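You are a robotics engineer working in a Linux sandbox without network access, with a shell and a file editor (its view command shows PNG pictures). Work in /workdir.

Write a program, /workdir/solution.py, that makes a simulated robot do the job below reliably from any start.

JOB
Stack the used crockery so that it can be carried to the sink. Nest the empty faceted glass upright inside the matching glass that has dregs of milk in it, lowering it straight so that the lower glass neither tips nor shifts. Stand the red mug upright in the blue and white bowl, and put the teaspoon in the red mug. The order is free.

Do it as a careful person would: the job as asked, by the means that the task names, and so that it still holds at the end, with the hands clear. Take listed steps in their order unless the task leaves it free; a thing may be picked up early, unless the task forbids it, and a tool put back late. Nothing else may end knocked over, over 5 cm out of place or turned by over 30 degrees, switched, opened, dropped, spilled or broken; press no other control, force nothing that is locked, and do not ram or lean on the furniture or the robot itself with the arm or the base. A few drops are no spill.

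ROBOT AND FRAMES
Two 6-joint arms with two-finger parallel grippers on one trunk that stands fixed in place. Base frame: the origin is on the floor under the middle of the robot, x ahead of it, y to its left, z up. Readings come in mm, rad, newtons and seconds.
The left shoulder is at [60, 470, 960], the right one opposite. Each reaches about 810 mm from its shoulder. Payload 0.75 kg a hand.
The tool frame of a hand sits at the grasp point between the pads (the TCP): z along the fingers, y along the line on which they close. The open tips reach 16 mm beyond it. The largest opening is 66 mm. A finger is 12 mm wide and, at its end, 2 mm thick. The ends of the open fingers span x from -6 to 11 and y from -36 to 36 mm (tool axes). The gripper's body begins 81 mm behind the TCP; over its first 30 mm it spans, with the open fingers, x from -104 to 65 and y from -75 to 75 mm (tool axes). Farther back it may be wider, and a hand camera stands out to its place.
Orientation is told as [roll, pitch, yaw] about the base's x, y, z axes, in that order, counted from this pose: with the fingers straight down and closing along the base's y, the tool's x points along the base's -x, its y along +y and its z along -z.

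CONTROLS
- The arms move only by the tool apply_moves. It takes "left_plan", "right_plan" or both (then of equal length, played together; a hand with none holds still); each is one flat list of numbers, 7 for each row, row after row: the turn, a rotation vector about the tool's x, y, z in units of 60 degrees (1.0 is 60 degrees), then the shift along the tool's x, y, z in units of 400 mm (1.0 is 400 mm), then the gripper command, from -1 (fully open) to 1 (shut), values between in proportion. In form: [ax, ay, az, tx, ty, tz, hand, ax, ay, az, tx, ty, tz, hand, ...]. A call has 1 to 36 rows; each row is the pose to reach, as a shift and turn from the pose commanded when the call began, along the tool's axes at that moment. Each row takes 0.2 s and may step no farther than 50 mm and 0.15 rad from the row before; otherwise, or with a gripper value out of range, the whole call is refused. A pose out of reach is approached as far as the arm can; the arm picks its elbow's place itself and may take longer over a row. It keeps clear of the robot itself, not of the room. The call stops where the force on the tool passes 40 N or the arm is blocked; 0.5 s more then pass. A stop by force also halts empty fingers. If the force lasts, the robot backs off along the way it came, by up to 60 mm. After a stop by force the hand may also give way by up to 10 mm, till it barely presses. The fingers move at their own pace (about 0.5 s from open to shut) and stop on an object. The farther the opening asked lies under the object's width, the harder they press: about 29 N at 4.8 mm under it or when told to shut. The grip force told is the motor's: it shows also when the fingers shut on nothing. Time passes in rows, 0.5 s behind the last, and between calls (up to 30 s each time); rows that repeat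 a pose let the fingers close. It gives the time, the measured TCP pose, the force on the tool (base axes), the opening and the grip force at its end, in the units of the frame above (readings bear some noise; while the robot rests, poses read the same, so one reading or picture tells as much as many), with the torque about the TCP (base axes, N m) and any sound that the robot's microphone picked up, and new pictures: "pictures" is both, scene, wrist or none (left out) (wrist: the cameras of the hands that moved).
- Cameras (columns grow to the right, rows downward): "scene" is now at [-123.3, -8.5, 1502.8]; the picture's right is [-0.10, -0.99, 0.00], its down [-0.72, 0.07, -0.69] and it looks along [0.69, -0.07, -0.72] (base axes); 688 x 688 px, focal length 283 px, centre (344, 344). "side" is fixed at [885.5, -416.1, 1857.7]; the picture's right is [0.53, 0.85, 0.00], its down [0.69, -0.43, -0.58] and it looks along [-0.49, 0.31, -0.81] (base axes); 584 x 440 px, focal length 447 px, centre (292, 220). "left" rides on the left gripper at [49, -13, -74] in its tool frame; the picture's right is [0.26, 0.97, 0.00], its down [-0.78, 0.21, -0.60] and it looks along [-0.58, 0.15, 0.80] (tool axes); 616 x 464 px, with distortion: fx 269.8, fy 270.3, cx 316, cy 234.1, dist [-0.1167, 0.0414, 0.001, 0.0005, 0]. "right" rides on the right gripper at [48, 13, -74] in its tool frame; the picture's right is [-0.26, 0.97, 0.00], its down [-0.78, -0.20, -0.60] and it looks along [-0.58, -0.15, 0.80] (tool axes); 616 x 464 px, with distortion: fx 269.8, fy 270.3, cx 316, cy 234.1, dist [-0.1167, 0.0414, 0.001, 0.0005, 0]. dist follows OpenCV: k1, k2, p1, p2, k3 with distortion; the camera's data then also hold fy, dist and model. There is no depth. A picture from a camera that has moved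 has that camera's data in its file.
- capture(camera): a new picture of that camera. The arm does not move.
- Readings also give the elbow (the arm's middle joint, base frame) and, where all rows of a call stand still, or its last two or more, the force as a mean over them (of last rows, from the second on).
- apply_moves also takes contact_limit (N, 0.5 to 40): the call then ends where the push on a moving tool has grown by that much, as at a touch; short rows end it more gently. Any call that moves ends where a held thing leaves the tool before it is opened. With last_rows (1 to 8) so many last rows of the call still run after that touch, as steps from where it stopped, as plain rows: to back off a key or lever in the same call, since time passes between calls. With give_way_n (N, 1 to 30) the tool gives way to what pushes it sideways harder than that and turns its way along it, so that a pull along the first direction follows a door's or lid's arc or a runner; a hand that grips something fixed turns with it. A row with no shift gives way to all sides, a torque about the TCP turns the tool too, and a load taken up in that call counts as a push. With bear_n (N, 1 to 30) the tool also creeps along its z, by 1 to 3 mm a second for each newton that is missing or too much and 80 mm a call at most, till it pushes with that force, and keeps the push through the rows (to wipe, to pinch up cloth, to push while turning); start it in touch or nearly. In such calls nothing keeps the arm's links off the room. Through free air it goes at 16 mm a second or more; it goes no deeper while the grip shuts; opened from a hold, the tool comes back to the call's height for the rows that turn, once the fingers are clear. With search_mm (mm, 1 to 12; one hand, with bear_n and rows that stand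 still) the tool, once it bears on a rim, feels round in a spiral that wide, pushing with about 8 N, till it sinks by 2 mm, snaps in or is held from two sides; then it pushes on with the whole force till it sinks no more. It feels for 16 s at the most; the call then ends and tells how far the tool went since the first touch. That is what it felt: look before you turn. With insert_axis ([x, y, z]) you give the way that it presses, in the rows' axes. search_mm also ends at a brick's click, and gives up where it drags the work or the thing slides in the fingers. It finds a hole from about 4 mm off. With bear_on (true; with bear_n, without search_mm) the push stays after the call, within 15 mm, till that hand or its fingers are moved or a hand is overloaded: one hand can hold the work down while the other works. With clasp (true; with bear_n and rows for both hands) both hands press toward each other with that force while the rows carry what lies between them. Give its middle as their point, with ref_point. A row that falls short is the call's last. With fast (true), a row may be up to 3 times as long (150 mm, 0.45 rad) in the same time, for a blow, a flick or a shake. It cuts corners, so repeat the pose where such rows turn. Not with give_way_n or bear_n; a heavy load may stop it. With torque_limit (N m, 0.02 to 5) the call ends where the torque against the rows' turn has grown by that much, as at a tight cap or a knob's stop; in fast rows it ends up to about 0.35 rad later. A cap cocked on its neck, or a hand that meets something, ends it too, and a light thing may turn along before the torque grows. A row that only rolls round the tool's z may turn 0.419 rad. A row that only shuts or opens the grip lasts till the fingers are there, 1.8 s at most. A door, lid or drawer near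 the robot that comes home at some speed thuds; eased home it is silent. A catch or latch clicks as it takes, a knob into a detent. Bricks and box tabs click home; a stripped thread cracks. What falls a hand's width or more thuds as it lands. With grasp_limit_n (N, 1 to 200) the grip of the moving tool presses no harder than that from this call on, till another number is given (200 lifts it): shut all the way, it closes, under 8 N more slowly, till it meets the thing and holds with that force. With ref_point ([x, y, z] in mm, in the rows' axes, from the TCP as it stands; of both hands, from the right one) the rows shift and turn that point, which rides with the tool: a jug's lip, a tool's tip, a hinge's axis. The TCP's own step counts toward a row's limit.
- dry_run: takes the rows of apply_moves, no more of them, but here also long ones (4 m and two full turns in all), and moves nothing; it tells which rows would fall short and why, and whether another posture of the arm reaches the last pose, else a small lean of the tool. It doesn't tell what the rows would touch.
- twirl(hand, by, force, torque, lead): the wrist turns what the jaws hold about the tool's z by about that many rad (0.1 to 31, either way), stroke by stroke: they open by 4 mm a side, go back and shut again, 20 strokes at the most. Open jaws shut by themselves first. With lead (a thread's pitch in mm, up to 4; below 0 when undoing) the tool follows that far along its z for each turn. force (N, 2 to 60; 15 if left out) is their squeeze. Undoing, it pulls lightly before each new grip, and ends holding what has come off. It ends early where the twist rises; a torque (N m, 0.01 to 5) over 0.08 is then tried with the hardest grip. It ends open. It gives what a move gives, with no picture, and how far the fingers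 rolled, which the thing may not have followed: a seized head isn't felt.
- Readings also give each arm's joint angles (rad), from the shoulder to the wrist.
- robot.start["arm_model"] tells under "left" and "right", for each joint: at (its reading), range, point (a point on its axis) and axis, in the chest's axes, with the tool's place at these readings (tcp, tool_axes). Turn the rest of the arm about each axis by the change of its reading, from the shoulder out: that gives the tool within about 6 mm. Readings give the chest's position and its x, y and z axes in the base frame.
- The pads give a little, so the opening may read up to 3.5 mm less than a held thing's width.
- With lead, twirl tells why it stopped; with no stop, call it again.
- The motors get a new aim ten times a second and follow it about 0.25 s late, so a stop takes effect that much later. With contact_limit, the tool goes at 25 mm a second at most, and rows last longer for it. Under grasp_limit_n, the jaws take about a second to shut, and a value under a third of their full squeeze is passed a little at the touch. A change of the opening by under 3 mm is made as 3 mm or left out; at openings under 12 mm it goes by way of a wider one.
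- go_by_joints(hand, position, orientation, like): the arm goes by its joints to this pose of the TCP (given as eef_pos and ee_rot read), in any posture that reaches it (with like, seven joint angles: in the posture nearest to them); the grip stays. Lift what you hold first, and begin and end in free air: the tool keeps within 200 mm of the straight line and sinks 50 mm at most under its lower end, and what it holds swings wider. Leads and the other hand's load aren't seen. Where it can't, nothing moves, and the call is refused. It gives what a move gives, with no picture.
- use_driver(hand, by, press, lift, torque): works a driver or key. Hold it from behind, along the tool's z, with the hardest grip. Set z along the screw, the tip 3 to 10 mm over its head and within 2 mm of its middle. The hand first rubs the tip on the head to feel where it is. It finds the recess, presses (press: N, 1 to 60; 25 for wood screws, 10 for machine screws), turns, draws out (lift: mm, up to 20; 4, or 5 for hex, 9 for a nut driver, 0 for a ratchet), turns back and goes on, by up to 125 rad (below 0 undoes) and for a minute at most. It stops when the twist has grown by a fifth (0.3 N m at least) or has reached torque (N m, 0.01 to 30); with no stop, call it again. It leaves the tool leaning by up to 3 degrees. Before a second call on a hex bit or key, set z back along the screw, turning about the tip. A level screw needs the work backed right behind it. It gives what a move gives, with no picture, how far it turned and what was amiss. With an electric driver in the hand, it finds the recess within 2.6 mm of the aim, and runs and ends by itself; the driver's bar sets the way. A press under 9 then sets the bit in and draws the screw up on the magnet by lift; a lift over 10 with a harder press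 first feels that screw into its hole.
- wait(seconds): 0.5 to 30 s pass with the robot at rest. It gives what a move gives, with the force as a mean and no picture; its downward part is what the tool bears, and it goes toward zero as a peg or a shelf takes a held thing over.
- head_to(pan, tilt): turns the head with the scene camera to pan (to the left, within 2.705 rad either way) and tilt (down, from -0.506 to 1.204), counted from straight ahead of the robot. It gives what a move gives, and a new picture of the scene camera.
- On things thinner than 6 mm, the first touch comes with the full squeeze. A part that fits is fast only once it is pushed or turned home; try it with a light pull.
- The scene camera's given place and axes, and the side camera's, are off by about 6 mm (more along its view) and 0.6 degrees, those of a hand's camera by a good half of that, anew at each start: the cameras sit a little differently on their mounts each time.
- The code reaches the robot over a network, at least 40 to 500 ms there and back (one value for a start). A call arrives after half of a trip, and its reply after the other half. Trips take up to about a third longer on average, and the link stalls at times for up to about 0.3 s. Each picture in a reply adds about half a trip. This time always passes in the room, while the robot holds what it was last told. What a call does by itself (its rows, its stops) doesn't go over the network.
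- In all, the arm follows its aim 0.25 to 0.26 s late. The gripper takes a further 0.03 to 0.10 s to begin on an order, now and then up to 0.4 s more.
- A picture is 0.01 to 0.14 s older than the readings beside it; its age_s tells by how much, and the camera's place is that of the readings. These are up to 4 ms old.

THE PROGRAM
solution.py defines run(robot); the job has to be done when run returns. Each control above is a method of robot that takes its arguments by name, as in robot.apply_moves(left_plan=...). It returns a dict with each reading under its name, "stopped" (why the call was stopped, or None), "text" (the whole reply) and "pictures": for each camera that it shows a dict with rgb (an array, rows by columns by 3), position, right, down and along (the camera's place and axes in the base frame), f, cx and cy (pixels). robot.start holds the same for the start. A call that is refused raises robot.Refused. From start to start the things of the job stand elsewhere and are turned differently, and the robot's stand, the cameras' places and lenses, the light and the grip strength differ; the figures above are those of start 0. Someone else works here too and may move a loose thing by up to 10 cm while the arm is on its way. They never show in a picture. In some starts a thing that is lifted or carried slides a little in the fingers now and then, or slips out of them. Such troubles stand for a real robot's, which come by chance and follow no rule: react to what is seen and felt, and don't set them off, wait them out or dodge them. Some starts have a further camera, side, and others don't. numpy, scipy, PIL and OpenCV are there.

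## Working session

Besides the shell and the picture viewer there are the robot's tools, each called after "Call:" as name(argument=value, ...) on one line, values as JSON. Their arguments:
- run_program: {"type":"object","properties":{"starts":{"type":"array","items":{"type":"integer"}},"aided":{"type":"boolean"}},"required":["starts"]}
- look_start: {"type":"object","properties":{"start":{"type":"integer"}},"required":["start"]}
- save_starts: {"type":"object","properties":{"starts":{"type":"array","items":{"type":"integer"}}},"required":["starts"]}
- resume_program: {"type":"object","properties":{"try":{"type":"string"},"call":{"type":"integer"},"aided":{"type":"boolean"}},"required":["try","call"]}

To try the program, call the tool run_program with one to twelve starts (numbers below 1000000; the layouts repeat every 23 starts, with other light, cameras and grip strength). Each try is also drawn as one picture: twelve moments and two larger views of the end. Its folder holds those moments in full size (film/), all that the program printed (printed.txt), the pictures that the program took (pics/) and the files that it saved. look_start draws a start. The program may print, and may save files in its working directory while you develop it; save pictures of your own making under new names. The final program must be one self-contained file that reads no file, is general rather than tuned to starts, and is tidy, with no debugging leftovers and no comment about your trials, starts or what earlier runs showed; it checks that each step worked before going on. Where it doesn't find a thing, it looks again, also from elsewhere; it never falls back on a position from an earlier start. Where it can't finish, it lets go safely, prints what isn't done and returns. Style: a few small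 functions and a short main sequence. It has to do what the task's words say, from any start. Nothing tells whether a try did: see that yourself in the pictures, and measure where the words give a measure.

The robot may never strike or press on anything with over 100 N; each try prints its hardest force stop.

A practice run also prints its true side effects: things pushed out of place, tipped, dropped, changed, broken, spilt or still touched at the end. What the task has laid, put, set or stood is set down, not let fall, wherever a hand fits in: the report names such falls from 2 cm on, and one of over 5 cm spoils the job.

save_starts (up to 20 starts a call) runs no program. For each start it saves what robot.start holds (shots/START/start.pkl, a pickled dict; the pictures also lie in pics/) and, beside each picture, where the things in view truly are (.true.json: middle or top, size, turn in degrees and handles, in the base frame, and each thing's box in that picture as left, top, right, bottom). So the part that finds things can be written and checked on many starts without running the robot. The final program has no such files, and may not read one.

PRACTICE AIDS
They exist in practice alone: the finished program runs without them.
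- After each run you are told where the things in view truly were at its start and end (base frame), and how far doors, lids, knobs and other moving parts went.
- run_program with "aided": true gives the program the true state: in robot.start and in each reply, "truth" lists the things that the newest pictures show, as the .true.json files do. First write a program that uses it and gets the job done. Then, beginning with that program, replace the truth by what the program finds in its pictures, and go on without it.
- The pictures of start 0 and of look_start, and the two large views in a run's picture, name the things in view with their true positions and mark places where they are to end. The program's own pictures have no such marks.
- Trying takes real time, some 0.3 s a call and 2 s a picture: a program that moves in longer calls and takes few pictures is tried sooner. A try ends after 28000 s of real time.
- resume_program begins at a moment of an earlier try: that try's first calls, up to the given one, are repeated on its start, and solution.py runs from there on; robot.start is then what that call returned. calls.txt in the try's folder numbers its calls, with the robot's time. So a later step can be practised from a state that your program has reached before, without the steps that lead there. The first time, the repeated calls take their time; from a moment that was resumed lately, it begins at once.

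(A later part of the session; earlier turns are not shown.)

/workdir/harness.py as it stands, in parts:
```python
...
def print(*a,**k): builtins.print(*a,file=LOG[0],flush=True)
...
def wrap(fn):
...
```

```bash
cd /workdir && cat src/d_things.py; cat dev_replay.py; cat replay.json; cat t62.py; cat t73.py
```

```text
# ---------------------------------------------------------------- the things

STANDING = np.array([5, 5, 1e-3, 1e-5, 1e-5, 1e-5])
CLOSE_BY = np.array([5, 5, 3, 1e-5, 1e-5, 1e-5])
LOOSE = np.array([4, 4, 3, 4 * DEG, 4 * DEG, 1e-5])
PINCHED = np.array([2, 0.6, 3, 1.5 * DEG, 3 * DEG, 1 * DEG])


@dataclass(eq=False)
class Vessel:
    """A round piece of crockery. Its pose is that of the middle of its rim, with x toward a
    handle; its levels are the rim's heights on the counter and in the vessel that it goes into.
    The fingers pinch so much of its wall, and on its side it lies at so many degrees."""
    name: str
    rings: tuple
    levels: tuple
    tint: tuple = None
    milk: bool = False
    handle: bool = False
    pinch: float = 0.0
    depth: float = 0.0
    lying: float = 90.0
    pose: np.ndarray = None
    gaps, sink, leeway, strip = (1.0, 14.0), 0, 14, 310

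    def __post_init__(self):
        self.ring, self.height, self.opaque = self.rings[0], self.levels[0], self.tint is not None
        self.lying_level = (self.ring.radius + 1) * np.sin(self.lying * DEG)
        self.posts = np.array([(0, 0, 0, self.ring.radius + 3)] + [(55, 0, -8, 25)] * self.handle)

    def outline(self):
        rays = spokes(16)
        body = np.r_[rays * (self.ring.radius + 3), rays * self.ring.radius - UP * self.height]
        return np.r_[body, [(78, 0, -15), (78, 0, -60)]] if self.handle else body

    def is_raised(self, rim):
        return rim[2, 3] > COUNTER + self.height + 7

    def looks_right(self, view, rim):
        """Whether the vessel with this rim has the colour, or the milk or none, that it should."""
        if self.opaque:
            wall = [spokes(36) * (self.ring.radius + 1 - 0.1 * depth) - UP * depth for depth in (0, 3, 10, 25)]
            tinted = (view.sample(carry(rim, wall), self.tint) > 1).any(0)
            return tinted.mean() > 0.15 or self.ring.score(view, rim) > 0.9
        pool = level_grid(rim[:2, 3], 4 * max(1, view.pixel_size(rim[:3, 3])), MILK_LEVEL, 1.5)
        milk = MILK.score(view, poses_at(pool)).max() > 0.45
        stacked = max(self.ring.score(view, poses_at(pool + UP * rise)).max() for rise in (102, 106)) > 0.4
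        return np.isfinite(view.sample(pool)).any() and (milk or stacked) == (self.milk or self.is_raised(rim))

    def candidates(self, view, middle, reach):
        """Poses round a point at which the view shows such a vessel, the likeliest first."""
        step = max(1.5, 0.7 * view.pixel_size(middle))
        rims = poses_at(level_grid(middle, reach, middle[2], step))
        score = self.ring.score(view, rims)
        if self.milk:
            score += cv2.dilate(MILK.score(view, raised(rims, MILK_LEVEL - middle[2])), np.ones((7, 7)))
        return [rim for _, rim in sorted(peaks(score, rims, int(30 / step)),
                                         key=lambda peak: -peak[0] - 0.35 * self.looks_right(view, peak[1]))]

    def askew_candidates(self, view, middle):
        """The same for a vessel that lies with its mouth toward the camera, or leans in the bowl."""
        half, toward, tops = self.height / 2, heading(view.camera[:3, 3] - middle), []
        level = self.lying_level - half * np.cos(self.lying * DEG)
        rests = list(itertools.product([level], [150], range(-70, 71, 10), [self.lying]))
        if self.opaque:
            rests += itertools.product([self.levels[-1] - half], [60], range(0, 360, 15), range(15, 60, 10))
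        for level, reach, yaw, lean in rests:
            rims = (poses_at(level_grid(middle, reach, COUNTER + level, 2.5))
                    @ (turn_z(toward + yaw * DEG) @ turn_y(lean * DEG) @ pose(UP * half)))
            tops += peaks(self.ring.score(view, rims), rims, 10, count=2)
        tops = sorted(tops, key=lambda peak: -peak[0])[:12]
        rims = [self.best_of(view, rim @ scattered(LOOSE, 2)) for _, rim in tops]
        return sorted(rims, key=lambda rim: -self.score(view, rim))

    def score(self, view, rims):
        return sum(ring.score(view, rims) for ring in self.rings)

    def best_of(self, view, rims, handicaps=0):
        return rims[np.argmax(self.score(view, rims) - handicaps)]

    def measure(self, view, near, doubt=STANDING):
        """The exact pose close to this one, or None if the view does not show the vessel there."""
        if is_askew(near):
            return self.measure_askew(view, near)
        for level in sorted(self.levels, key=lambda level: abs(COUNTER + level - near[2, 3])):
            if (rim := self.measure_at(view, near, level, doubt)) is not None:
                return rim
        return None

    def measure_at(self, view, near, level, doubt=STANDING):
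        loose = level > self.height
        middles = [view.behind(near[:3, 3], COUNTER + level + rise) for rise in ((0, 4, 8) if loose else (0,))]
        rims = np.concatenate([poses_at(level_grid(at, 12, at[2], 1)).reshape(-1, 4, 4) for at in middles])
        rim = rims[self.ring.score(view, rims).argmax()] @ turn_z(heading(near[:, 0]))
        if loose and self.opaque:
            rim = self.best_of(view, rim @ scattered(LOOSE * (0.3, 0.3, 1, 1, 1, 1), 2))
        rim, agreement = fit_rim(view, self.rings[:2], rim, LOOSE if loose else doubt)
        return rim if agreement > (0.6 if loose or self.handle else 0.45) and self.is_raised(rim) == loose else None

    def measure_askew(self, view, near):
        rim, agreement = fit_rim(view, self.rings, self.best_of(view, near @ scattered(LOOSE, 2.5)), LOOSE)
        if rim[2, 2] < np.cos(68 * DEG):
            rim[:3, 3] = view.behind(rim[:3, 3], COUNTER + self.lying_level)
        return rim if agreement > (0.7 if self.opaque else 0.55) else None

    def measure_held(self, view, tool, hold, gap):
        """The vessel's pose in the hand, where it may have slid from this hold; None if it is not there."""
        def best_near(tool):
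            rim = self.best_of(view, tool @ scattered(PINCHED, 2.5) @ hold)
            return self.best_of(view, tool @ scattered(PINCHED, 0.7) @ inv(tool) @ rim)

        slides = np.array([0, 7, 14, 21])
        rims = np.array([best_near(raised(tool, -slide)) for slide in slides])
        rim, agreement = fit_rim(view, self.rings, self.best_of(view, rims, 0.02 * slides), LOOSE)
        return inv(tool) @ rim if agreement > 0.45 else None

    def has_moved(self, view):
        """Whether the little that shows past a load rules out the vessel's place, or fits another far better."""
        ring, level = (MILK, MILK_LEVEL) if self.milk else (self.ring, self.pose[2, 3])
        points = level_grid(self.pose[:2, 3], 102, level, 1.5)
        contrast = ring.contrast(view, poses_at(points)[:, :, None], spokes(90))
        support = np.nansum(np.clip(contrast, -0.3, 1) - 0.2, -1)
        in_place = norm((points - self.pose[:3, 3])[..., :2], axis=-1) < 8
        return support[in_place].max() < max(support.max() - 13, -0.6)

    def turned(self, views, rim):
        """The rim's pose, turned so that its x points to where the views show a handle."""
        if not self.handle:
            return rim
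        bow = np.array([(50, 0, -15), (60, 0, -16), (68, 0, -23), (72, 0, -35), (70, 0, -50), (60, 0, -66)])
        rims = rim @ turns(4)
        points = np.array([[carry(T, bow + (0, aside, 0)) for T in rims] for aside in (0, 13, -13)])
        score = 0
        for view in views:
            on, left, right = np.clip(np.nan_to_num(view.sample(points, self.tint)) - 0.6, 0, 0.6)
            score = score + np.maximum(on - np.maximum(left, right), 0).mean(1)
        return rims[score.argmax()]

    def grasps(self, side):
        """Ways to pinch the wall at the rim, as (cost, tool pose in the vessel's frame). A glass
        has to be held so that the camera sees its floor."""
        for azimuth, facing, tilt in itertools.product(range(-165, 181, 15), (1, -1), range(-40, 51, 10)):
            averted = (facing > 0) == (side == "left")
            if abs(azimuth) > 50 if self.handle else 20 * averted <= tilt <= 40:
                yield (((tilt - 5) / 22) ** 2 + 0.5 * (tilt < 0) + 0.3 * averted,
                       turn_z(azimuth * DEG) @ pose((self.ring.radius, 0, -self.pinch / 2 * np.cos(tilt * DEG)))
                       @ turn_z(facing * np.pi / 2) @ FINGERS_DOWN @ turn_y(tilt * DEG)
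                       @ pose((-3.5, 0, self.pinch / 2 - 16)))

    def seats(self, target):
        """Poses at rest in the target."""
        seat = pose((-6.5 * self.handle, 0, COUNTER + self.levels[1]))
        return pose((*target.pose[:2, 3], 0)) @ turns(15) @ seat

    def is_in(self, view, target):
        """Whether the view shows the vessel upright in the target."""
        rim = self.measure_at(view, self.seats(target)[0], self.levels[1])
        if rim is None or rim[2, 2] < np.cos(9.5 * DEG):
            return False
        self.pose = self.turned([view], rim)
        return True


@dataclass(eq=False)
class Spoon:
    """The teaspoon. Its pose is that of the counter under its middle, with x toward its bowl."""
    pose: np.ndarray = None
    name, height, opaque = "teaspoon", 0.0, True
    gaps, sink, depth, leeway, strip = (0.8, 14.0), 8, -3, 18, 220
    posts = np.array([(-55, 0, 14, 20), (-20, 0, 14, 20), (15, 0, 14, 20), (50, 0, 14, 24)])

    def outline(self):
        return np.array([(x, y * half, z) for x, half in ((-72, 6), (-25, 6), (20, 10), (47, 16), (72, 6))
                         for y in (-1, 1) for z in (0, 14)])

    def looks_right(self, view, T):
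        return True

    def candidates(self, view, middle, reach):
        return [T for _, T in match_spoon(view, middle, reach)]

    def measure(self, view, near, doubt=STANDING):
        for spread in (2.5, 0.5):
            poses = near @ scattered((4, 2, 0, 0, 0, 2 * DEG), spread)
            scores = sharpness(view, poses, spoon_edges(), 0.3, 0.65)
            near, score = max(zip(poses, scores), key=lambda pair: pair[1].sum())
        return near if (score > (0.78, 0.6)).all() else None

    def measure_held(self, view, tool, hold, gap):
        """The hold as the handle's end shows it; None if the spoon has slid or swung away from this one."""
        if gap < 5.3:  # Held on edge or by the neck, the handle does not show its end.
            return hold
        out = np.r_[spokes(24)[6:19], [(0, 1, 0), (0, -1, 0)] * 4]
        middles = np.r_[[(-65, 0, 3)] * 13, np.linspace((-62, 0, 3), (-50, 0, 3.5), 8)]
        holds = hold @ poses_at(level_grid((0, 0), (7, 2), 0, 1 / 3)).reshape(-1, 4, 4)
        scores = sharpness(view, tool @ holds, np.array([[middles + 4.3 * out], [out]]), 0.5, 0.4)
        return holds[scores.argmax()] if scores.max() > 0.66 else None

    def turned(self, views, T):
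        return T

    def grasps(self, side):
        """Ways to pinch the handle by its edges: near its end, best with fingers that lean toward
        the bowl, or at the raised neck, where they may lean to any side."""
        ways = [(-30, 0, 0), (-48, 0, 0), *itertools.product([0], (0, 180), range(-30, 31, 15))]
        for (along, facing, aside), lean in itertools.product(ways, range(-50, 41, 5)):
            height = 5 * abs(np.sin(lean * DEG)) + AJAR / 2 * abs(np.sin(aside * DEG))
            near_end = ((lean - 25) / 30) ** 2 + 3 * (along < -40)
            yield (near_end if along else 4 + (lean / 40) ** 2 + (aside / 20) ** 2,
                   pose((along, 0, height)) @ turn_z(facing * DEG) @ FINGERS_DOWN @ turn_y(-lean * DEG)
                   @ turn_x(aside * DEG) @ pose((-3.5, 0, -16)))

    def seats(self, target):
        """Poses with the tip on the mug's floor, so steep that the fingers are over its mouth too."""
        return np.concatenate([pose(carry(target.pose, -UP * 45)) @ turns(15) @ pose((11, 0, -44))
                               @ turn_y(pitch * DEG) @ pose((-70, 0, -9)) for pitch in (80, 74)])

    def is_in(self, view, target):
        """Whether the view shows sharp edges in the mug's mouth, besides the edge of its floor."""
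        mouth, eye = level_grid((0, 0), 40, 0, 1.0), carry(inv(target.pose), view.camera[:3, 3])
        floor = norm((eye + (mouth - eye) * (1 + MUG_FLOOR.depth / eye[2]))[..., :2], axis=-1)
        grey = view.sample(carry(target.pose, mouth))
        sharp = abs(cv2.GaussianBlur(grey, (0, 0), 1) - cv2.GaussianBlur(grey, (0, 0), 2)) > 0.045
        return sharp[(norm(mouth, axis=-1) < 31) & (abs(floor - MUG_FLOOR.radius) > 8)].mean() > 0.045
import sys; sys.path.insert(0,'/workdir')
import pickle, json, numpy as np
from core import *
def run(robot):
    cfg = json.load(open('/workdir/replay.json'))
    M = pickle.load(open(f'/workdir/runs/{cfg["run"]}/log.pkl', 'rb'))['moves']
    n, _, k, _ = next(m for m in M if m[0] == cfg['call'])
    key = next(iter(k)); side = key[:-5]; P = np.float64(k[key]).reshape(-1, 7)
    T = [pose(p[3:6] * 400, p[:3] * 60 * DEG) for p in P]
    at, done = np.eye(4), 0
    for upto in cfg['cuts']:
        rows = [inv(at) @ T[min(i, len(T) - 1)] for i in range(done, upto)]
        r = robot.apply_moves(**{key: np.ravel([np.r_[turn_of(x) / (60 * DEG), x[:3, 3] / 400, 1] for x in rows]).tolist()}, pictures='wrist')
        at, done = at @ rows[-1], upto
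        m = [t for t in r.get('truth', []) if t['name'] == 'mug' and t['centre'][0] < 700]
        print(upto, r['time'], 'gap', r[side + '_finger_gap'], [(np.subtract(t['centre'], r[side + '_eef_pos']).round().tolist(), t['tilt']) for t in m], r['stopped'])
        if r['stopped']: break
{"run":"022_start100","call":111,"cuts":[14,22,25,27,29,31,33,34,35,36,37]}
import glob,re
from harness import *
from core import *
# every loaded move that ended in a loss
for run in [r.split('/')[1] for a in sys.argv[1:] for r in sorted(glob.glob(f'runs/{a}*/log.pkl'))]:
    D=pickle.load(open(f'runs/{run}/log.pkl','rb'));M=D['moves']
    for i,(n,name,k,r) in enumerate(M):
        if r.get('stopped') and 'left the tool' in r['stopped']:
            side='left' if 'left_plan' in k else 'right'
            held=[c for c in D['calls'] if c[0]=='held' and D['views'][c[2]]['call']<=n]
            j=max(j for j in range(i) if M[j][1]=='apply_moves');p=M[j][3]
            c=held[-1];v=D['views'][c[2]];T=c[4] if c[4] is not None else c[3];g=inv(T)@v['tool']
            row=int(re.search(r'row (\d+)',r['stopped']).group(1))
            d=np.array(r[side+'_eef_pos'])-p[side+'_eef_pos']
            print(run,n,c[1],'row',row,'of',len(k[side+'_plan'])//7,'moved',d,'gap',p[side+'_finger_gap'],r[side+'_finger_gap'],'F',p[side+'_gripper_force'],r[side+'_gripper_force'],'tilt',round(np.arcsin(g[2,0])/DEG),'tipdepth',carry(g,(3.5,0,16))[2].round(),'thud' if 'thud' in str(r) else '')
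import glob
from harness import *
from core import *
name=sys.argv[1]
tot=0
for run in [r.split('/')[1] for a in sys.argv[2:] for r in sorted(glob.glob(f'runs/{a}*/log.pkl'))]:
    D=pickle.load(open(f'runs/{run}/log.pkl','rb'));V=D['views'];prev=None
    for kind,n,k,near,T in D['calls']:
        if kind!='held' or name not in n: continue
        if prev and prev[0]==k-1 and prev[1] is not None and T is not None:
            tot+=1
            g0=inv(prev[1])@V[k-1]['tool'];g1=inv(T)@V[k]['tool']
            t0,t1=carry(g0,(3.5,0,16)),carry(g1,(3.5,0,16))
            up0,up1=g0[2,:3],g1[2,:3];ang=np.degrees(np.arccos(min(1,up0@up1)))
            if abs(t1[2]-t0[2])>2 or ang>3: print(run,V[k]['call'],'tip',t0[2].round(1),'>',t1[2].round(1),'tilt',np.degrees(np.arcsin(up0[:2])).round(),np.degrees(np.arcsin(up1[:2])).round(),'gap',V[k-1]['gap'],V[k]['gap'])
        prev=(k,T)
print(tot)
```

```bash
cd /workdir && python3 t62.py 013 015 016 017 018 019 020 021 022 023 2>&1 | cut -c1-200; ls runs | tail -30
```

```text
013_start1 44 empty glass row 17 of 22 moved [  30.  -128.3  102.8] gap 3.3 0.0 F 21.0 16.5 tilt 10 tipdepth -15.0 
013_start1 333 red mug row 8 of 23 moved [-18.6  30.6  28.2] gap 3.7 0.0 F 20.7 16.8 tilt 1 tipdepth -15.0 
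013_start7 60 empty glass row 6 of 24 moved [-2.  -5.1 31.6] gap 2.4 0.0 F 32.9 25.5 tilt 0 tipdepth -15.0 
013_start7 157 red mug row 14 of 33 moved [-32.1  90.1  49.8] gap 5.6 0.0 F 32.9 25.3 tilt 45 tipdepth -8.0 
016_start1 43 empty glass row 15 of 22 moved [  31.4 -115.2  118.1] gap 3.7 0.0 F 21.2 16.8 tilt 10 tipdepth -21.0 
016_start1 391 teaspoon row 14 of 36 moved [ 11.2  34.6 109.9] gap 8.1 0.0 F 21.3 16.1 tilt -10 tipdepth -1.0 
016_start1 424 teaspoon row 7 of 14 moved [  2.1  -3.8 100.1] gap 4.8 0.0 F 20.9 14.8 tilt 25 tipdepth 0.0 
016_start15 92 empty glass row 11 of 21 moved [ 30.9 -39.6  85.5] gap 5.1 0.0 F 32.1 24.5 tilt 28 tipdepth -16.0 
016_start65 104 red mug row 9 of 29 moved [-3.4 51.1 54.1] gap 6.8 0.0 F 33.6 25.4 tilt 37 tipdepth -17.0 
016_start69 252 teaspoon row 21 of 36 moved [-54.5 131.1 159.6] gap 8.2 0.0 F 30.7 24.0 tilt -40 tipdepth 3.0 thud
017_start69 104 red mug row 11 of 29 moved [-18.3  56.4  68.8] gap 6.7 0.0 F 31.0 24.4 tilt 47 tipdepth -10.0 
017_start81 213 teaspoon row 7 of 34 moved [ 4.8  8.9 62.7] gap 7.0 0.0 F 24.3 19.1 tilt -35 tipdepth 2.0 
017_start83 92 red mug row 8 of 22 moved [-1.  30.6 66.2] gap 6.9 0.0 F 23.8 18.8 tilt 27 tipdepth -22.0 
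017_start87 155 teaspoon row 8 of 34 moved [22.3 43.9 49. ] gap 6.9 0.0 F 32.8 25.4 tilt -30 tipdepth 3.0 
018_start91 352 teaspoon row 6 of 33 moved [ 5.3  3.1 64.3] gap 7.0 0.0 F 25.0 18.9 tilt -35 tipdepth 2.0 
018_start92 101 red mug row 5 of 36 moved [-2.9  3.5 35.9] gap 5.0 0.0 F 20.7 16.4 tilt 63 tipdepth 0.0 
018_start92 142 red mug row 36 of 36 moved [-70.5 267.  107.4] gap 3.6 0.0 F 20.9 16.1 tilt 52 tipdepth 3.0 
018_start92 172 red mug row 6 of 9 moved [  0.7   0.1 102.9] gap 4.3 0.0 F 20.8 16.5 tilt 10 tipdepth -27.0 
018_start93 92 red mug row 11 of 23 moved [-29.4  49.2  84.5] gap 3.7 0.0 F 21.1 16.5 tilt 1 tipdepth -26.0 
018_start95 93 red mug row 6 of 27 moved [-3.6 33.1 37. ] gap 6.6 0.0 F 20.0 15.9 tilt 29 tipdepth -19.0 
018_start96 93 red mug row 10 of 26 moved [ 4.8 92.6 46.4] gap 7.2 0.0 F 28.1 22.1 tilt 27 tipdepth -23.0 
018_start96 122 red mug row 14 of 26 moved [ 2.  93.4 96.1] gap 5.8 0.0 F 28.4 22.3 tilt 18 tipdepth -24.0 
020_start1 185 empty glass row 15 of 34 moved [ 13.8 -45.8  98.8] gap 3.0 0.0 F 21.1 16.4 tilt 38 tipdepth -0.0 
021_start1 48 empty glass row 29 of 36 moved [-54.1  -5.7  21.5] gap 5.5 0.0 F 21.1 16.7 tilt 38 tipdepth -18.0 
022_start1 146 teaspoon row 7 of 36 moved [ 3.8 12.1 56.4] gap 7.0 0.0 F 20.9 16.5 tilt -20 tipdepth -0.0 
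022_start100 111 red mug row 28 of 33 moved [ -1.1 253.4 101.7] gap 6.8 0.0 F 33.2 26.2 tilt 28 tipdepth -24.0 thud
022_start102 98 red mug row 1 of 8 moved [-1.5  1.8  1.9] gap 4.8 0.0 F 32.3 26.1 tilt 17 tipdepth -29.0 
022_start15 231 teaspoon row 1 of 5 moved [0.  0.  0.5] gap 6.5 0.0 F 0.1 21.6 tilt 5 tipdepth 4.0 
022_start7 131 red mug row 14 of 36 moved [-39.7  59.7  34.1] gap 5.8 0.0 F 33.2 25.0 tilt 49 tipdepth -8.0 
022_start7 260 teaspoon row 13 of 36 moved [ 10.8 120.8  54. ] gap 7.0 0.0 F 33.9 24.4 tilt -40 tipdepth 4.0 
022_start7 296 teaspoon row 10 of 31 moved [-11.8  54.8  83.9] gap 6.8 0.0 F 32.6 26.4 tilt -20 tipdepth 3.0 
023_start107 201 teaspoon row 6 of 32 moved [-8.3  3.3  8.8] gap 6.6 0.0 F 32.6 24.7 tilt 10 tipdepth -1.0 
023_start114 42 empty glass row 9 of 16 moved [  6.2 -37.   95.5] gap 4.2 0.0 F 33.0 25.8 tilt 1 tipdepth -23.0 
022_start96
023_start106
023_start107
023_start108
023_start109
023_start110
023_start111
023_start112
023_start113
023_start114
023_start115
023_start116
023_start91
024_start92
025_start96
026_start1
027_start92
028_start200
028_start201
028_start202
028_start203
028_start204
028_start205
028_start206
028_start207
028_start208
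028_start209
028_start210
028_start211
029_start100
```

```bash
cd /workdir && for r in runs/028*; do echo $r; cat $r/printed.txt | head; done; ls runs/028_start210; tail -40 runs/028_start210/calls.txt | cut -c1-200
```

```text
runs/028_start200
runs/028_start201
runs/028_start202
Trouble: the red mug is not between the fingers.
runs/028_start203
Trouble: the teaspoon is not between the fingers.
runs/028_start204
runs/028_start205
runs/028_start206
runs/028_start207
Trouble: the empty glass is no longer where it was.
runs/028_start208
runs/028_start209
Trouble: the empty glass is no longer where it was.
Trouble: the red mug is not between the fingers.
runs/028_start210
Trouble: the red mug is no longer where it was.
Trouble: the red mug is not between the fingers.
Trouble: the red mug is nowhere to be seen.
Trouble: the red mug is nowhere to be seen.
Trouble: the red mug is nowhere to be seen.
Trouble: the red mug is nowhere to be seen.
Trouble: the red mug is nowhere to be seen.
Not done: the red mug is not in the bowl.
Trouble: the red mug is nowhere to be seen.
Trouble: the red mug is nowhere to be seen.
runs/028_start211
Trouble: the empty glass is no longer where it was.
calls.txt
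film
film.png
pics
printed.txt
solution.py
850 3233.7 s capture
851 3242.8 s apply_moves
852 3245.9 s apply_moves
853 3246.2 s capture
854 3251.2 s apply_moves
855 3251.4 s capture
856 3256.6 s apply_moves
857 3256.8 s capture
858 3263.3 s apply_moves
859 3268.7 s apply_moves
860 3268.9 s capture
861 3275.7 s apply_moves
862 3275.9 s capture
863 3284.1 s apply_moves
864 3284.3 s capture
865 3295.0 s apply_moves
866 3295.3 s capture
867 3310.1 s apply_moves
868 3310.3 s capture
869 3317.8 s apply_moves
870 3318.1 s capture
871 3333.6 s apply_moves
872 3336.9 s apply_moves
873 3337.2 s capture
874 3352.0 s apply_moves
875 3352.2 s capture
876 3364.6 s apply_moves
877 3364.8 s capture
878 3381.5 s apply_moves
879 3381.7 s capture
880 3389.3 s apply_moves
881 3389.6 s capture
882 3406.1 s apply_moves
883 3409.4 s apply_moves
884 3409.6 s capture
885 3424.7 s apply_moves
886 3425.0 s capture
887 3438.0 s apply_moves
888 3438.2 s capture
889 3449.7 s apply_moves
```

```bash
cd /workdir && python3 t73.py mug 017 018 022 023 2>&1 | cut -c1-200; python3 t73.py glass 017 018 022 023 2>&1 | cut -c1-200; cat harness.py; cat dev_solution.py; cat t47.py; cat t69.py
```

```text
017_start69 143 tip -15.6 > -15.6 tilt [38. -1.] [27. -1.] gap 7.2 5.8
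017_start83 125 tip -24.3 > -23.6 tilt [17. -3.] [ 8. -3.] gap 6.0 5.3
017_start84 115 tip -10.8 > -10.4 tilt [43. -1.] [40. -4.] gap 5.9 5.3
018_start88 102 tip -17.1 > -14.0 tilt [34. -6.] [26. -2.] gap 6.8 4.6
018_start93 123 tip -27.5 > -22.1 tilt [ 0. -0.] [ 1. -1.] gap 3.7 3.7
022_start101 113 tip -23.6 > -3.6 tilt [27.  0.] [29.  3.] gap 7.2 3.4
022_start102 97 tip -25.6 > -28.7 tilt [18.  1.] [17. -4.] gap 6.0 4.8
022_start15 131 tip -8.7 > -11.0 tilt [47. -1.] [43. -1.] gap 5.8 5.4
022_start91 95 tip -22.0 > -19.5 tilt [28. -1.] [24. -2.] gap 7.3 6.5
022_start91 141 tip -23.7 > -24.4 tilt [28. -1.] [23. -2.] gap 6.8 6.2
022_start92 100 tip -6.5 > -8.7 tilt [52. -2.] [43. -5.] gap 7.7 7.2
022_start92 102 tip -8.7 > -13.3 tilt [43. -5.] [ 38. -10.] gap 7.2 7.2
023_start107 109 tip -11.2 > -11.9 tilt [43. -1.] [37.  0.] gap 5.7 5.1
023_start114 124 tip -23.8 > -25.0 tilt [18. -1.] [15. -1.] gap 5.7 5.3
023_start114 172 tip -18.7 > -19.0 tilt [35. -1.] [31. -2.] gap 7.2 6.5
023_start115 156 tip -20.8 > -20.8 tilt [32. -2.] [23. -2.] gap 8.1 5.3
65
017_start69 45 tip -19.6 > -15.3 tilt [20. -3.] [15. -1.] gap 3.2 2.4
017_start69 47 tip -15.3 > -16.1 tilt [15. -1.] [11. -1.] gap 2.4 2.4
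017_start81 42 tip -22.6 > -8.9 tilt [18. -1.] [15. -5.] gap 3.5 2.9
017_start81 44 tip -8.9 > -14.6 tilt [15. -5.] [12.  1.] gap 2.9 2.9
017_start81 90 tip -21.4 > -15.7 tilt [18. -1.] [11. -0.] gap 3.8 2.6
018_start96 42 tip -22.9 > -16.7 tilt [-0. -1.] [-2. -0.] gap 2.9 2.5
022_start104 62 tip -18.3 > -12.9 tilt [20. -2.] [17. -3.] gap 4.5 4.1
022_start15 69 tip -19.0 > -21.0 tilt [29. -2.] [28. -2.] gap 4.8 4.8
023_start110 43 tip -21.3 > -15.8 tilt [10.  1.] [7. 0.] gap 3.1 2.3
023_start116 43 tip -13.6 > -20.3 tilt [11. -1.] [10. -0.] gap 2.6 2.6
55
import pickle,sys,numpy as np,traceback,time,cv2
np.set_printoptions(suppress=True,precision=1,linewidth=220)
import core
DEG=core.DEG
import builtins
LOG=[None]
def print(*a,**k): builtins.print(*a,file=LOG[0],flush=True)
class Wrap:
    def __init__(s,robot):
        s._r=robot;s.log=[];s.start=robot.start;s.Refused=robot.Refused;s.last=robot.start;s.n=0;s.tr={};s.pic=None;s.t=0;s.note(robot.start)
    def note(s,r):
        s.t=r.get('time',s.t)
        for n in set(t['name'] for t in r.get('truth',[])): s.tr[n]=sorted([t for t in r['truth'] if t['name']==n and 'centre' in t],key=lambda t:-t['centre'][1])
        s.now=[t for t in r.get('truth',[]) if t['name'] in NAMES.values()]
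    def __getattr__(s,n):
        f=getattr(s._r,n)
        def g(**k):
            r=f(**k);s.n+=1;s.last=r;s.note(r)
            s.log.append((s.n,n,{a:np.float32(b) if 'plan' in a else b for a,b in k.items()},{a:b for a,b in r.items() if a not in('pictures','text')}))
            if r.get('pictures'): s.pic=list(r['pictures'].values())[0]
            if r.get('stopped'): print('   STOP',s.n,r['stopped'][:200])
            for l in r['text'].split('\n'):
                if 'sound' in l or 'heard' in l: print('   SOUND',s.n,l)
            return r
        return g
NAMES={'empty glass':'faceted glass','glass with milk':'faceted glass','red mug':'mug','bowl':'cereal bowl','teaspoon':'teaspoon'}
def centre(t):
    c=np.array(t['centre'],float)
    if t['name']=='mug': c[:2]-=19*np.array([np.cos(t['yaw']*DEG),np.sin(t['yaw']*DEG)])
    c[2]+=t['size'][2]/2*(-1 if t['name']=='teaspoon' else 1);return c
def desc(T): return 'None' if T is None else f'{T[:3,3]} yaw {core.heading(T[:,0])/DEG:.0f} tilt {np.arccos(min(1,T[2,2]))/DEG:.1f}'
def moved_stat(th,v):
    ring,level=(core.MILK,core.MILK_LEVEL) if th.milk else (th.ring,th.pose[2,3])
    c=np.clip(ring.contrast(v,core.poses_at(core.level_grid(th.pose[:2,3],6,level,1))[:,:,None],core.spokes(90)),-.3,1)
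    s=np.nansum(.2-c,-1);i=np.unravel_index(s.argmin(),s.shape)
    return f'sum {s.min():.1f} seen {np.isfinite(c[i]).sum()} at {np.array(i)-6}'
def wrap(fn):
    def run(robot):
        LOG[0]=open('log.txt','w');core.print=lambda *a:(print(*a),builtins.print(f'c{w.n}',*a))
        w=Wrap(robot);views=[];calls=[];t0=time.time()
        def tru(thing,T):
            ts=[t for t in w.now if t['name']==NAMES[thing.name]]
            if not ts or T is None: return ''
            t=min(ts,key=lambda t:core.norm(centre(t)-T[:3,3]));return f'| err {T[:3,3]-centre(t)} true yaw {t["yaw"]} tilt {t["tilt"]}'
        def patch(o,n,after=None,before=None):
            f=getattr(o,n)
            def g(*a,**k):
                if before: before(*a,**k)
                r=f(*a,**k)
                if after: after(r,*a,**k)
                return r
            setattr(o,n,g)
        def hv(v,pic,tool,mount,gap):
            v.k=len(views);views.append(dict(pic={**pic,'rgb':cv2.imencode('.jpg',pic['rgb'],[cv2.IMWRITE_JPEG_QUALITY,97,cv2.IMWRITE_JPEG_SAMPLING_FACTOR,cv2.IMWRITE_JPEG_SAMPLING_FACTOR_444])[1]},tool=tool,mount=mount,gap=gap,truth=w.now,call=w.n))
        patch(core,'hand_view',hv)
        last={}
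        patch(core,'fit_rim',lambda r,*a:last.update(a=r[1]))
        patch(core,'sharpness',lambda r,*a:last.update(a=r[r.sum(1).argmax()].min()))
        for cls in(core.Vessel,core.Spoon):
            def after(r,th,v,near,*a):
                calls.append(('measure',th.name,v.k,near,r))
                print(f' v{v.k} c{w.n} {th.name}: a={last.get("a",0):.2f}',desc(r),'' if r is None else f'd {(r-near)[:3,3]}',tru(th,r if r is not None else near))
            patch(cls,'measure',after)
            def after(r,th,v,tool,hold,gap):
                T=None if r is None else tool@r
                calls.append(('held',th.name,v.k,tool@hold,T))
                print(f' v{v.k} c{w.n} HELD {th.name}: a={last.get("a",0):.2f}',desc(T),'' if r is None else f'hold {r[:3,3]} chg {core.difference(r,hold)*(1,1,1,57,57,57)}',tru(th,T if r is not None else tool@hold))
            patch(cls,'measure_held',after)
            patch(cls,'turned',lambda r,th,*a:print('  located',th.name,desc(r),tru(th,r)))
            patch(cls,'is_in',lambda r,th,*a:print(f'  IS_IN v{a[0].k}',th.name,r,round(float(last.get('a',0)),2),desc(th.pose),r and [(t['name'][:5],*map(int,t['centre']),t['tilt']) for t in w.now]))
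        steps=[]
        low={}
        def sent(r,h,aims):
            if 'T' in low:
                d=core.difference(h.tool,low['T']);steps.append(f'{(h.aim-low["T"])[2,3]:.0f}:{d[2]:.1f}/{h.reply[h.side+"_contact_force"][2]:.0f}');low['d']=d
        patch(core.Hand,'send',sent)
        def lowered(r,h,T): print(f'   lower c{w.n} left {r:.1f} gap {h.gap} off',low['d'][:2],' '.join(steps[:1]+['..']+steps[1:][-6:]));low.clear()
        patch(core.Hand,'lower',lowered,before=lambda h,T:(steps.clear(),low.update(T=T)))
        patch(core.Hand,'settle',lambda r,h,T:core.norm(core.difference(h.tool,T)*(1,1,.5,80,80,40))>2 and print(f'   settle c{w.n} off',core.difference(h.tool,T)*(1,1,1,57,57,57)))
        patch(core.Hand,'calibrate',lambda r,h:print('calib',h.side,len(h.survey.views),h.survey.errors[:6]/DEG,(h.survey.mount-h.told_mount)[:3,3]))
        patch(core.Hand,'let_go',before=lambda h:print('  let go',h.gap,h.load and desc(h.tool@h.hold)))
        patch(core,'carry_to',lambda r,k,h,g:print(f'  carried c{w.n} t{w.t:.0f} lowest',round(h.lowest(h.tool)-920),'off',(h.tool@h.hold-g)[:2,3],h.joints))
        patch(core,'plan',lambda r,k,th,t:print(f'PLAN t{w.t:.0f}',th.name,r[0].side,'tilt',round(np.arcsin(r[1][2,0])/DEG),r[0].survey.joints(th.pose@r[1]),'relay' if r[2] is not None else '',r[0].survey.errors[:6]/DEG,r[0].survey.errors[6:9],len(r[0].survey.matches)))
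        patch(core.Vessel,'has_moved',lambda r,th,v:(calls.append(('moved',th.name,v.k,th.pose,None)),print(f'  MOVED? v{v.k}',th.name,r,moved_stat(th,v))))
        patch(core.Kitchen,'spot',lambda r,k,v,th:print('overview',th.name,[T[:2,3].round() for T in r]))
        try: fn(w)
        finally:
            print('END t',w.t,'calls',w.n,'real',round(time.time()-t0))
            pickle.dump(dict(views=views,calls=calls,moves=w.log),open('log.pkl','wb'))
    return run
__all__=[n for n in dir() if n!='print' and n[0]!='_']+['load','sheet','label','ortho']
def load(run):
    import glob
    D=pickle.load(open((glob.glob(f'/workdir/runs/{run}/log.pkl') or glob.glob(f'/workdir/runs/{run}*/log.pkl'))[0],'rb'))
    class L:
        calls=D['calls'];moves=D.get('moves');raw=D['views']
        def __len__(s): return len(D['views'])
        def __getitem__(s,k):
            d=D['views'][k];pic={**d['pic'],'rgb':cv2.imdecode(d['pic']['rgb'],1)}
            v=core.hand_view(pic,d['tool'],d['mount'],d['gap']);v.rgb=pic['rgb'];v.tool=d['tool'];v.truth=d['truth'];v.gap=d['gap'];v.k=k;return v
    return L()
def sheet(ims,path='/workdir/v/a.png',n=3,size=None):
    ims=[np.ascontiguousarray(np.clip(i,0,255).astype(np.uint8)) for i in ims]
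    size=size or ims[0].shape[1::-1]
    ims=[cv2.resize(i,size,interpolation=cv2.INTER_AREA if i.shape[1]>size[0] else cv2.INTER_CUBIC) for i in ims]
    while len(ims)%n: ims.append(ims[0]*0)
    cv2.imwrite(path,np.vstack([np.hstack(ims[i:i+n]) for i in range(0,len(ims),n)])[:,:,::-1])
def label(im,t):
    im=np.ascontiguousarray(np.clip(im,0,255).astype(np.uint8));cv2.putText(im,str(t),(8,24),0,.8,(255,255,0),2);return im
def ortho(v,P): return np.nan_to_num(np.exp(v.sample(P,np.eye(3)))-10)
import sys; sys.path.insert(0,'/workdir')
import harness, core
run = harness.wrap(core.run)
import sys
from harness import *
from core import *
V=load(sys.argv[1])
for m in V.moves:
    if int(sys.argv[2])<=m[0]<=int(sys.argv[3]):
        r=m[3]
        side='left' if 'left_plan' in m[2] else 'right'
        print(m[0],m[1],r.get('time'),r.get(side+'_eef_pos'),r.get(side+'_finger_gap'),r.get(side+'_gripper_force'),r.get(side+'_contact_force'),r.get('stopped'))
        if len(sys.argv)>4 and side+'_plan' in m[2]:
            P=m[2][side+'_plan'].reshape(-1,7);print((P*[60,60,60,400,400,400,1]))
from harness import *
from core import *
ims=[]
for a in sys.argv[1:]:
    r,ks=a.split(':');V=load(r)
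    for k in map(int,ks.split(',')):
        v=V[k];im=np.clip(v.rgb*1.2,0,255).astype(np.uint8)
        for n,name,j,near,T in V.calls:
            if j==k and T is not None:
                for u in v.pixels(carry(T,spokes(24)*40)): cv2.circle(im,tuple(np.clip(u,-99,999).astype(int)),2,(0,255,0),-1)
        ims.append(label(im,r[-2:]+' '+str(k)));print(k,v.camera[:3,3])
sheet(ims,size=(540,406))
```

```bash
cd /workdir && cat runs/029_start100/printed.txt; ls runs/029_start100/pics; python3 t47.py 022_start102 88 100 | cut -c1-220
```

```text
14 210.3 gap 6.8 [([34.0, -10.0, -37.0], 1)] None
22 212.5 gap 5.1 [([34.0, -17.0, -39.0], 7)] None
25 213.8 gap 11.2 [([-2.0, -36.0, -106.0], 34)] None
27 214.9 gap 0.0 [([-127.0, -90.0, -954.0], 111)] stopped in row 1 (left hand): the held thing left the tool; the commanded pose is now the measured one
136_left.json
136_left.png
137_left.json
137_left.png
139_left.json
139_left.png
140_left.json
140_left.png
141_left.json
141_left.png
88 apply_moves 194.8 [469.6, 74.7, 1020.7] 28.0 0.1 [19.7, -21.9, 6.5] None
89 apply_moves 196.4 [469.7, 74.7, 1018.2] 28.0 0.0 [18.3, -20.4, 6.8] None
90 apply_moves 198.0 [469.8, 74.4, 1016.8] 28.0 0.1 [18.8, -20.6, 7.0] None
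91 apply_moves 199.6 [469.3, 75.1, 1010.7] 28.0 0.0 [20.0, -23.5, 6.3] None
92 apply_moves 201.1 [469.4, 74.6, 1008.4] 28.0 0.1 [19.1, -22.3, 7.2] None
93 apply_moves 202.9 [469.2, 74.4, 1008.6] 6.0 32.9 [17.8, -21.3, 6.1] None
94 apply_moves 205.5 [467.8, 75.0, 1014.6] 6.0 32.6 [-18.3, 22.3, -12.2] None
95 capture None None None None None None
96 apply_moves 214.2 [335.5, 373.9, 1119.4] 4.8 32.3 [12.2, -8.9, 5.8] None
97 capture None None None None None None
98 apply_moves 216.8 [334.0, 375.7, 1121.3] 0.0 26.1 [-2.7, 0.8, -3.6] stopped in row 1 (left hand): the held thing left the tool; the commanded pose is now the measured one
99 apply_moves 218.6 [334.1, 375.8, 1121.5] 28.0 0.1 [-0.4, -0.3, -1.5] None
100 apply_moves 221.2 [332.4, 377.8, 1147.2] 28.0 0.1 [-8.4, 7.5, -12.0] None
```

```bash
cd /workdir && grep -n "HELD red\|PLAN.*mug" runs/022_start102/log.txt runs/022_start101/log.txt runs/022_start100/log.txt | cut -c1-260; python3 - <<'E'
import cv2,numpy as np
ims=[cv2.imread(f'runs/029_start100/pics/{n}_left.png') for n in (136,137,139,140)]
ims=[cv2.resize(i,(540,406)) for i in ims]
cv2.imwrite('v/a.png',np.vstack([np.hstack(ims[:2]),np.hstack(ims[2:])]))
E
```

```text
runs/022_start102/log.txt:36:PLAN t169 red mug left tilt 20 [-0.9  0.6  1.   0.3  1.3  2.6]  [ 1.9 -0.7  1.6 -3.9 -1.3 -1.8] [-0.7  0.3 -1.8] 11
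runs/022_start102/log.txt:40: v21 c95 HELD red mug: a=1.00 [ 463.    43.8 1021.3] yaw 179 tilt 1.7 hold [ 6.1 35.6 -9.3] chg [-1.4 -2.7 -0.9  1.1  1.9  0.5] | err [2.  2.1 0.8] true yaw 176.0 tilt 1
runs/022_start102/log.txt:43: v22 c97 HELD red mug: a=0.53 [ 359.8  350.5 1131.4] yaw -124 tilt 6.0 hold [ 10.9  33.6 -14.4] chg [ 4.8 -1.9 -5.  -6.   1.2  1.7] | err [-8.2  7.1 91.9] true yaw 153.0 tilt 30
runs/022_start101/log.txt:48:PLAN t189 red mug left tilt 30 [-0.8  0.6  1.   0.3  1.3  2.2]  [-2.7 -0.9  2.9  5.9 -5.2 -2.3] [-1.6  1.3 -3.7] 13
runs/022_start101/log.txt:52: v27 c111 HELD red mug: a=1.00 [ 475.5   28.6 1025.2] yaw 27 tilt 3.1 hold [ 5.7 36.1 -9.2] chg [-4.5 -2.2 -0.1 -0.5  3.2  1.2] | err [ 6.3 -3.5 -0.3] true yaw 28.0 tilt 2
runs/022_start101/log.txt:55: v28 c113 HELD red mug: a=1.00 [ 414.   278.6 1100.4] yaw 83 tilt 3.8 hold [ 1.9 37.3 12.9] chg [-3.8  1.2 22.1  5.8 -1.7 -5.7] | err [15.9 -1.3  1.9] true yaw 72.0 tilt 4
runs/022_start101/log.txt:57: v29 c115 HELD red mug: a=1.00 [ 407.8  278.2 1125. ] yaw 90 tilt 0.6 hold [ 1.9 37.3 13. ] chg [-0.   0.   0.   1.1  0.8  0. ] | err [12.1 -0.1  2.5] true yaw 80.0 tilt 1
runs/022_start100/log.txt:52:PLAN t182 red mug left tilt 30 [-1.   0.5  1.1 -0.2  1.1 -2.8]  [-0.5 -0.3  0.7  0.8 -1.5  0.2] [-1.   0.8  0.8] 11
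runs/022_start100/log.txt:57: v28 c110 HELD red mug: a=1.00 [ 406.1  -26.3 1029.4] yaw -85 tilt 3.0 hold [  6.4 -34.9 -12. ] chg [-2.6  3.4 -5.   3.7  2.1 -0.6] | err [-2.6 -1.3  0.9] true yaw -86.0 tilt 2
```

View /workdir/v/a.png

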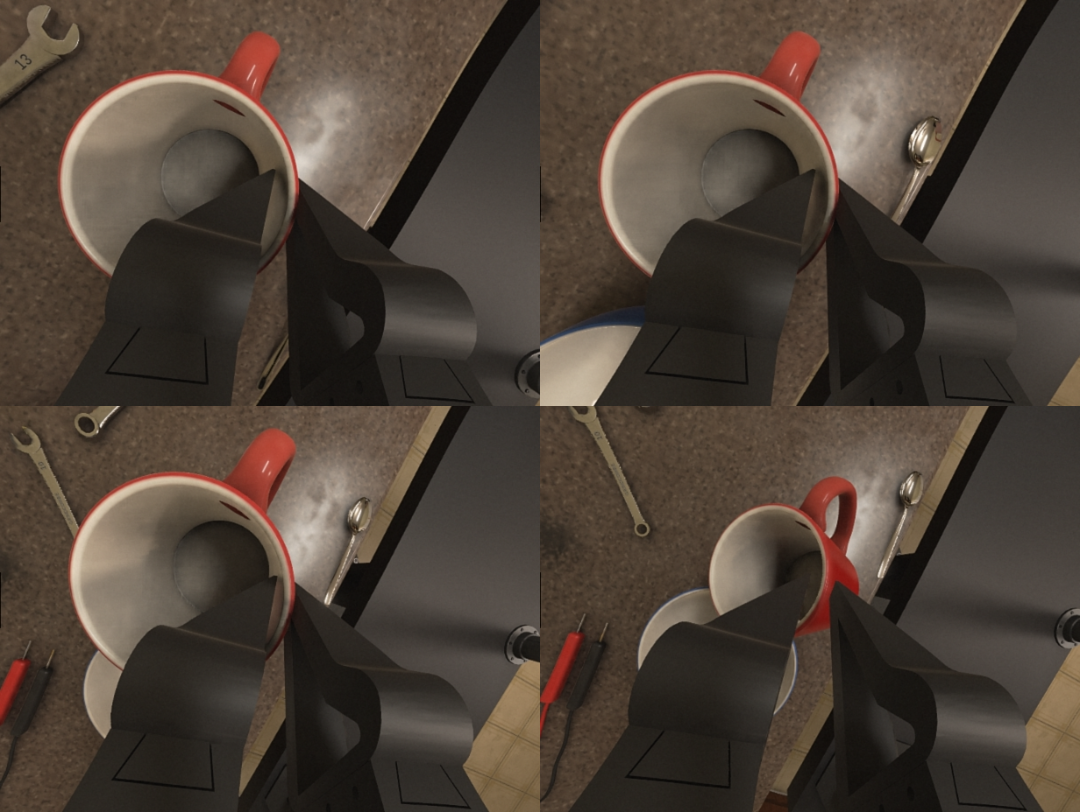

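```bash
cd /workdir
cat > dev_short.py <<'E'
import sys; sys.path.insert(0,'/workdir')
import harness, core
class Stop(BaseException): pass
def stop(*a): raise Stop
def short(robot):
    core.locate_toppled = stop
    try: core.run(robot)
    except Stop: print('stopped at toppled search')
run = harness.wrap(short)
E
cp dev_short.py solution.py
```

```text
(no output)
```

Call:
run_program(starts=[210], aided=true)

```text
start 210: the program ran to its end; ended at 331 s after 176 calls; force stops 0; side effects: none; picture: runs/030_start210/film.png
truly, at the start (base frame, mm): faceted glass middle [425.0, -44.0, 965.0], turned -174.0 degrees; faceted glass middle [463.0, -277.0, 965.0], turned 10.0 degrees; mug middle [488.0, 83.0, 967.0], turned -18.0 degrees; cereal bowl middle [440.0, 404.0, 954.0], turned 142.0 degrees; teaspoon middle [371.0, 220.0, 927.0], turned 178.0 degrees; hob screw middle [636.0, -500.0, 923.0], turned -87.0 degrees; hob screw middle [640.0, -410.0, 928.0], turned -90.0 degrees; hob screw middle [662.0, -468.0, 923.0], turned 47.0 degrees; spanner middle [625.0, 160.0, 924.0], turned -107.0 degrees; insulating tape middle [650.0, -630.0, 929.0], turned -90.0 degrees
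truly, at the end (base frame, mm): faceted glass middle [463.0, -277.0, 997.0], turned 171.0 degrees; faceted glass middle [463.0, -277.0, 965.0], turned 11.0 degrees; mug middle [453.0, 400.0, 980.0], turned -21.0 degrees; cereal bowl middle [440.0, 404.0, 954.0], turned 142.0 degrees; teaspoon middle [451.0, 425.0, 1002.0], turned -130.0 degrees; black probe middle [595.0, 528.0, 926.0], turned -90.0 degrees; red probe middle [620.0, 528.0, 926.0], turned -90.0 degrees; hob screw middle [636.0, -500.0, 923.0], turned -87.0 degrees; hob screw middle [640.0, -410.0, 928.0], turned -90.0 degrees; hob screw middle [662.0, -468.0, 923.0], turned 47.0 degrees
truly, parts that move: tool drawer slides from 0 (shut) to 420 (open) mm: 0 at the start, 0 to 0 on the way, 0 at the end
```

```bash
cd /workdir && cat runs/030_start210/printed.txt; ls runs/028_start210/pics | head -90 | grep png | tr '\n' ' '; sed -n 85,135p runs/028_start210/calls.txt | tr '\n' ';'; ls runs/028_start210/film
```

```text
000_left.png 000_right.png 000_scene.png 000_side.png 001_scene.png 004_scene.png 007_left.png 009_left.png 012_left.png 014_right.png 017_right.png 019_right.png 023_right.png 026_right.png 029_right.png 031_right.png 034_right.png 036_right.png 054_right.png 057_right.png 059_right.png 089_right.png 093_left.png 095_left.png 098_left.png 100_left.png 103_left.png 105_left.png 112_left.png 115_left.png 117_left.png 120_left.png 122_left.png 124_left.png 137_left.png 145_left.png 148_left.png 150_left.png 152_scene.png 154_left.png 156_left.png 160_right.png 162_right.png 165_right.png 168_left.png 85 169.2 s apply_moves;86 171.0 s apply_moves;87 172.5 s apply_moves;88 178.8 s apply_moves;89 179.1 s capture;90 183.5 s apply_moves;91 183.7 s capture;92 189.1 s apply_moves;93 189.3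 s capture;94 193.7 s apply_moves;95 194.0 s capture;96 199.8 s apply_moves;97 200.1 s capture;98 202.7 s apply_moves;99 202.9 s capture;100 205.2 s apply_moves;101 206.9 s apply_moves;102 208.2 s apply_moves;103 209.6 s apply_moves;104 211.3 s apply_moves;105 212.6 s apply_moves;106 214.0 s apply_moves;107 215.3 s apply_moves;108 216.8 s apply_moves;109 219.2 s apply_moves;110 219.4 s capture;111 224.1 s apply_moves;112 226.1 s apply_moves;113 228.4 s apply_moves;114 229.7 s apply_moves;115 231.2 s apply_moves;116 238.8 s apply_moves;117 239.0 s capture;118 243.5 s apply_moves;119 243.7 s capture;120 248.7 s apply_moves;121 248.9 s capture;122 254.0 s apply_moves;123 254.3 s capture;124 261.5 s apply_moves;125 261.8 s capture;126 266.8 s apply_moves;127 267.0 s capture;128 272.2 s apply_moves;129 278.0 s apply_moves;130 278.2 s capture;131 284.7 s apply_moves;132 284.9 s capture;133 289.7 s apply_moves;134 290.0 s capture;135 295.4 s apply_moves;00_0s.png
01_74s.png
02_205s.png
03_420s.png
04_742s.png
05_1098s.png
06_1477s.png
07_2021s.png
08_2272s.png
09_2541s.png
10_3006s.png
11_3450s.png
```

```bash
cd /workdir && python3 - <<'E'
import cv2,numpy as np
fs=['124_left','137_left','145_left','148_left','150_left','156_left']
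ims=[cv2.resize(cv2.imread(f'runs/028_start210/pics/{n}.png'),(462,348)) for n in fs]
cv2.imwrite('v/a.png',np.vstack([np.hstack(ims[:3]),np.hstack(ims[3:])]))
E
```

```text
(no output)
```

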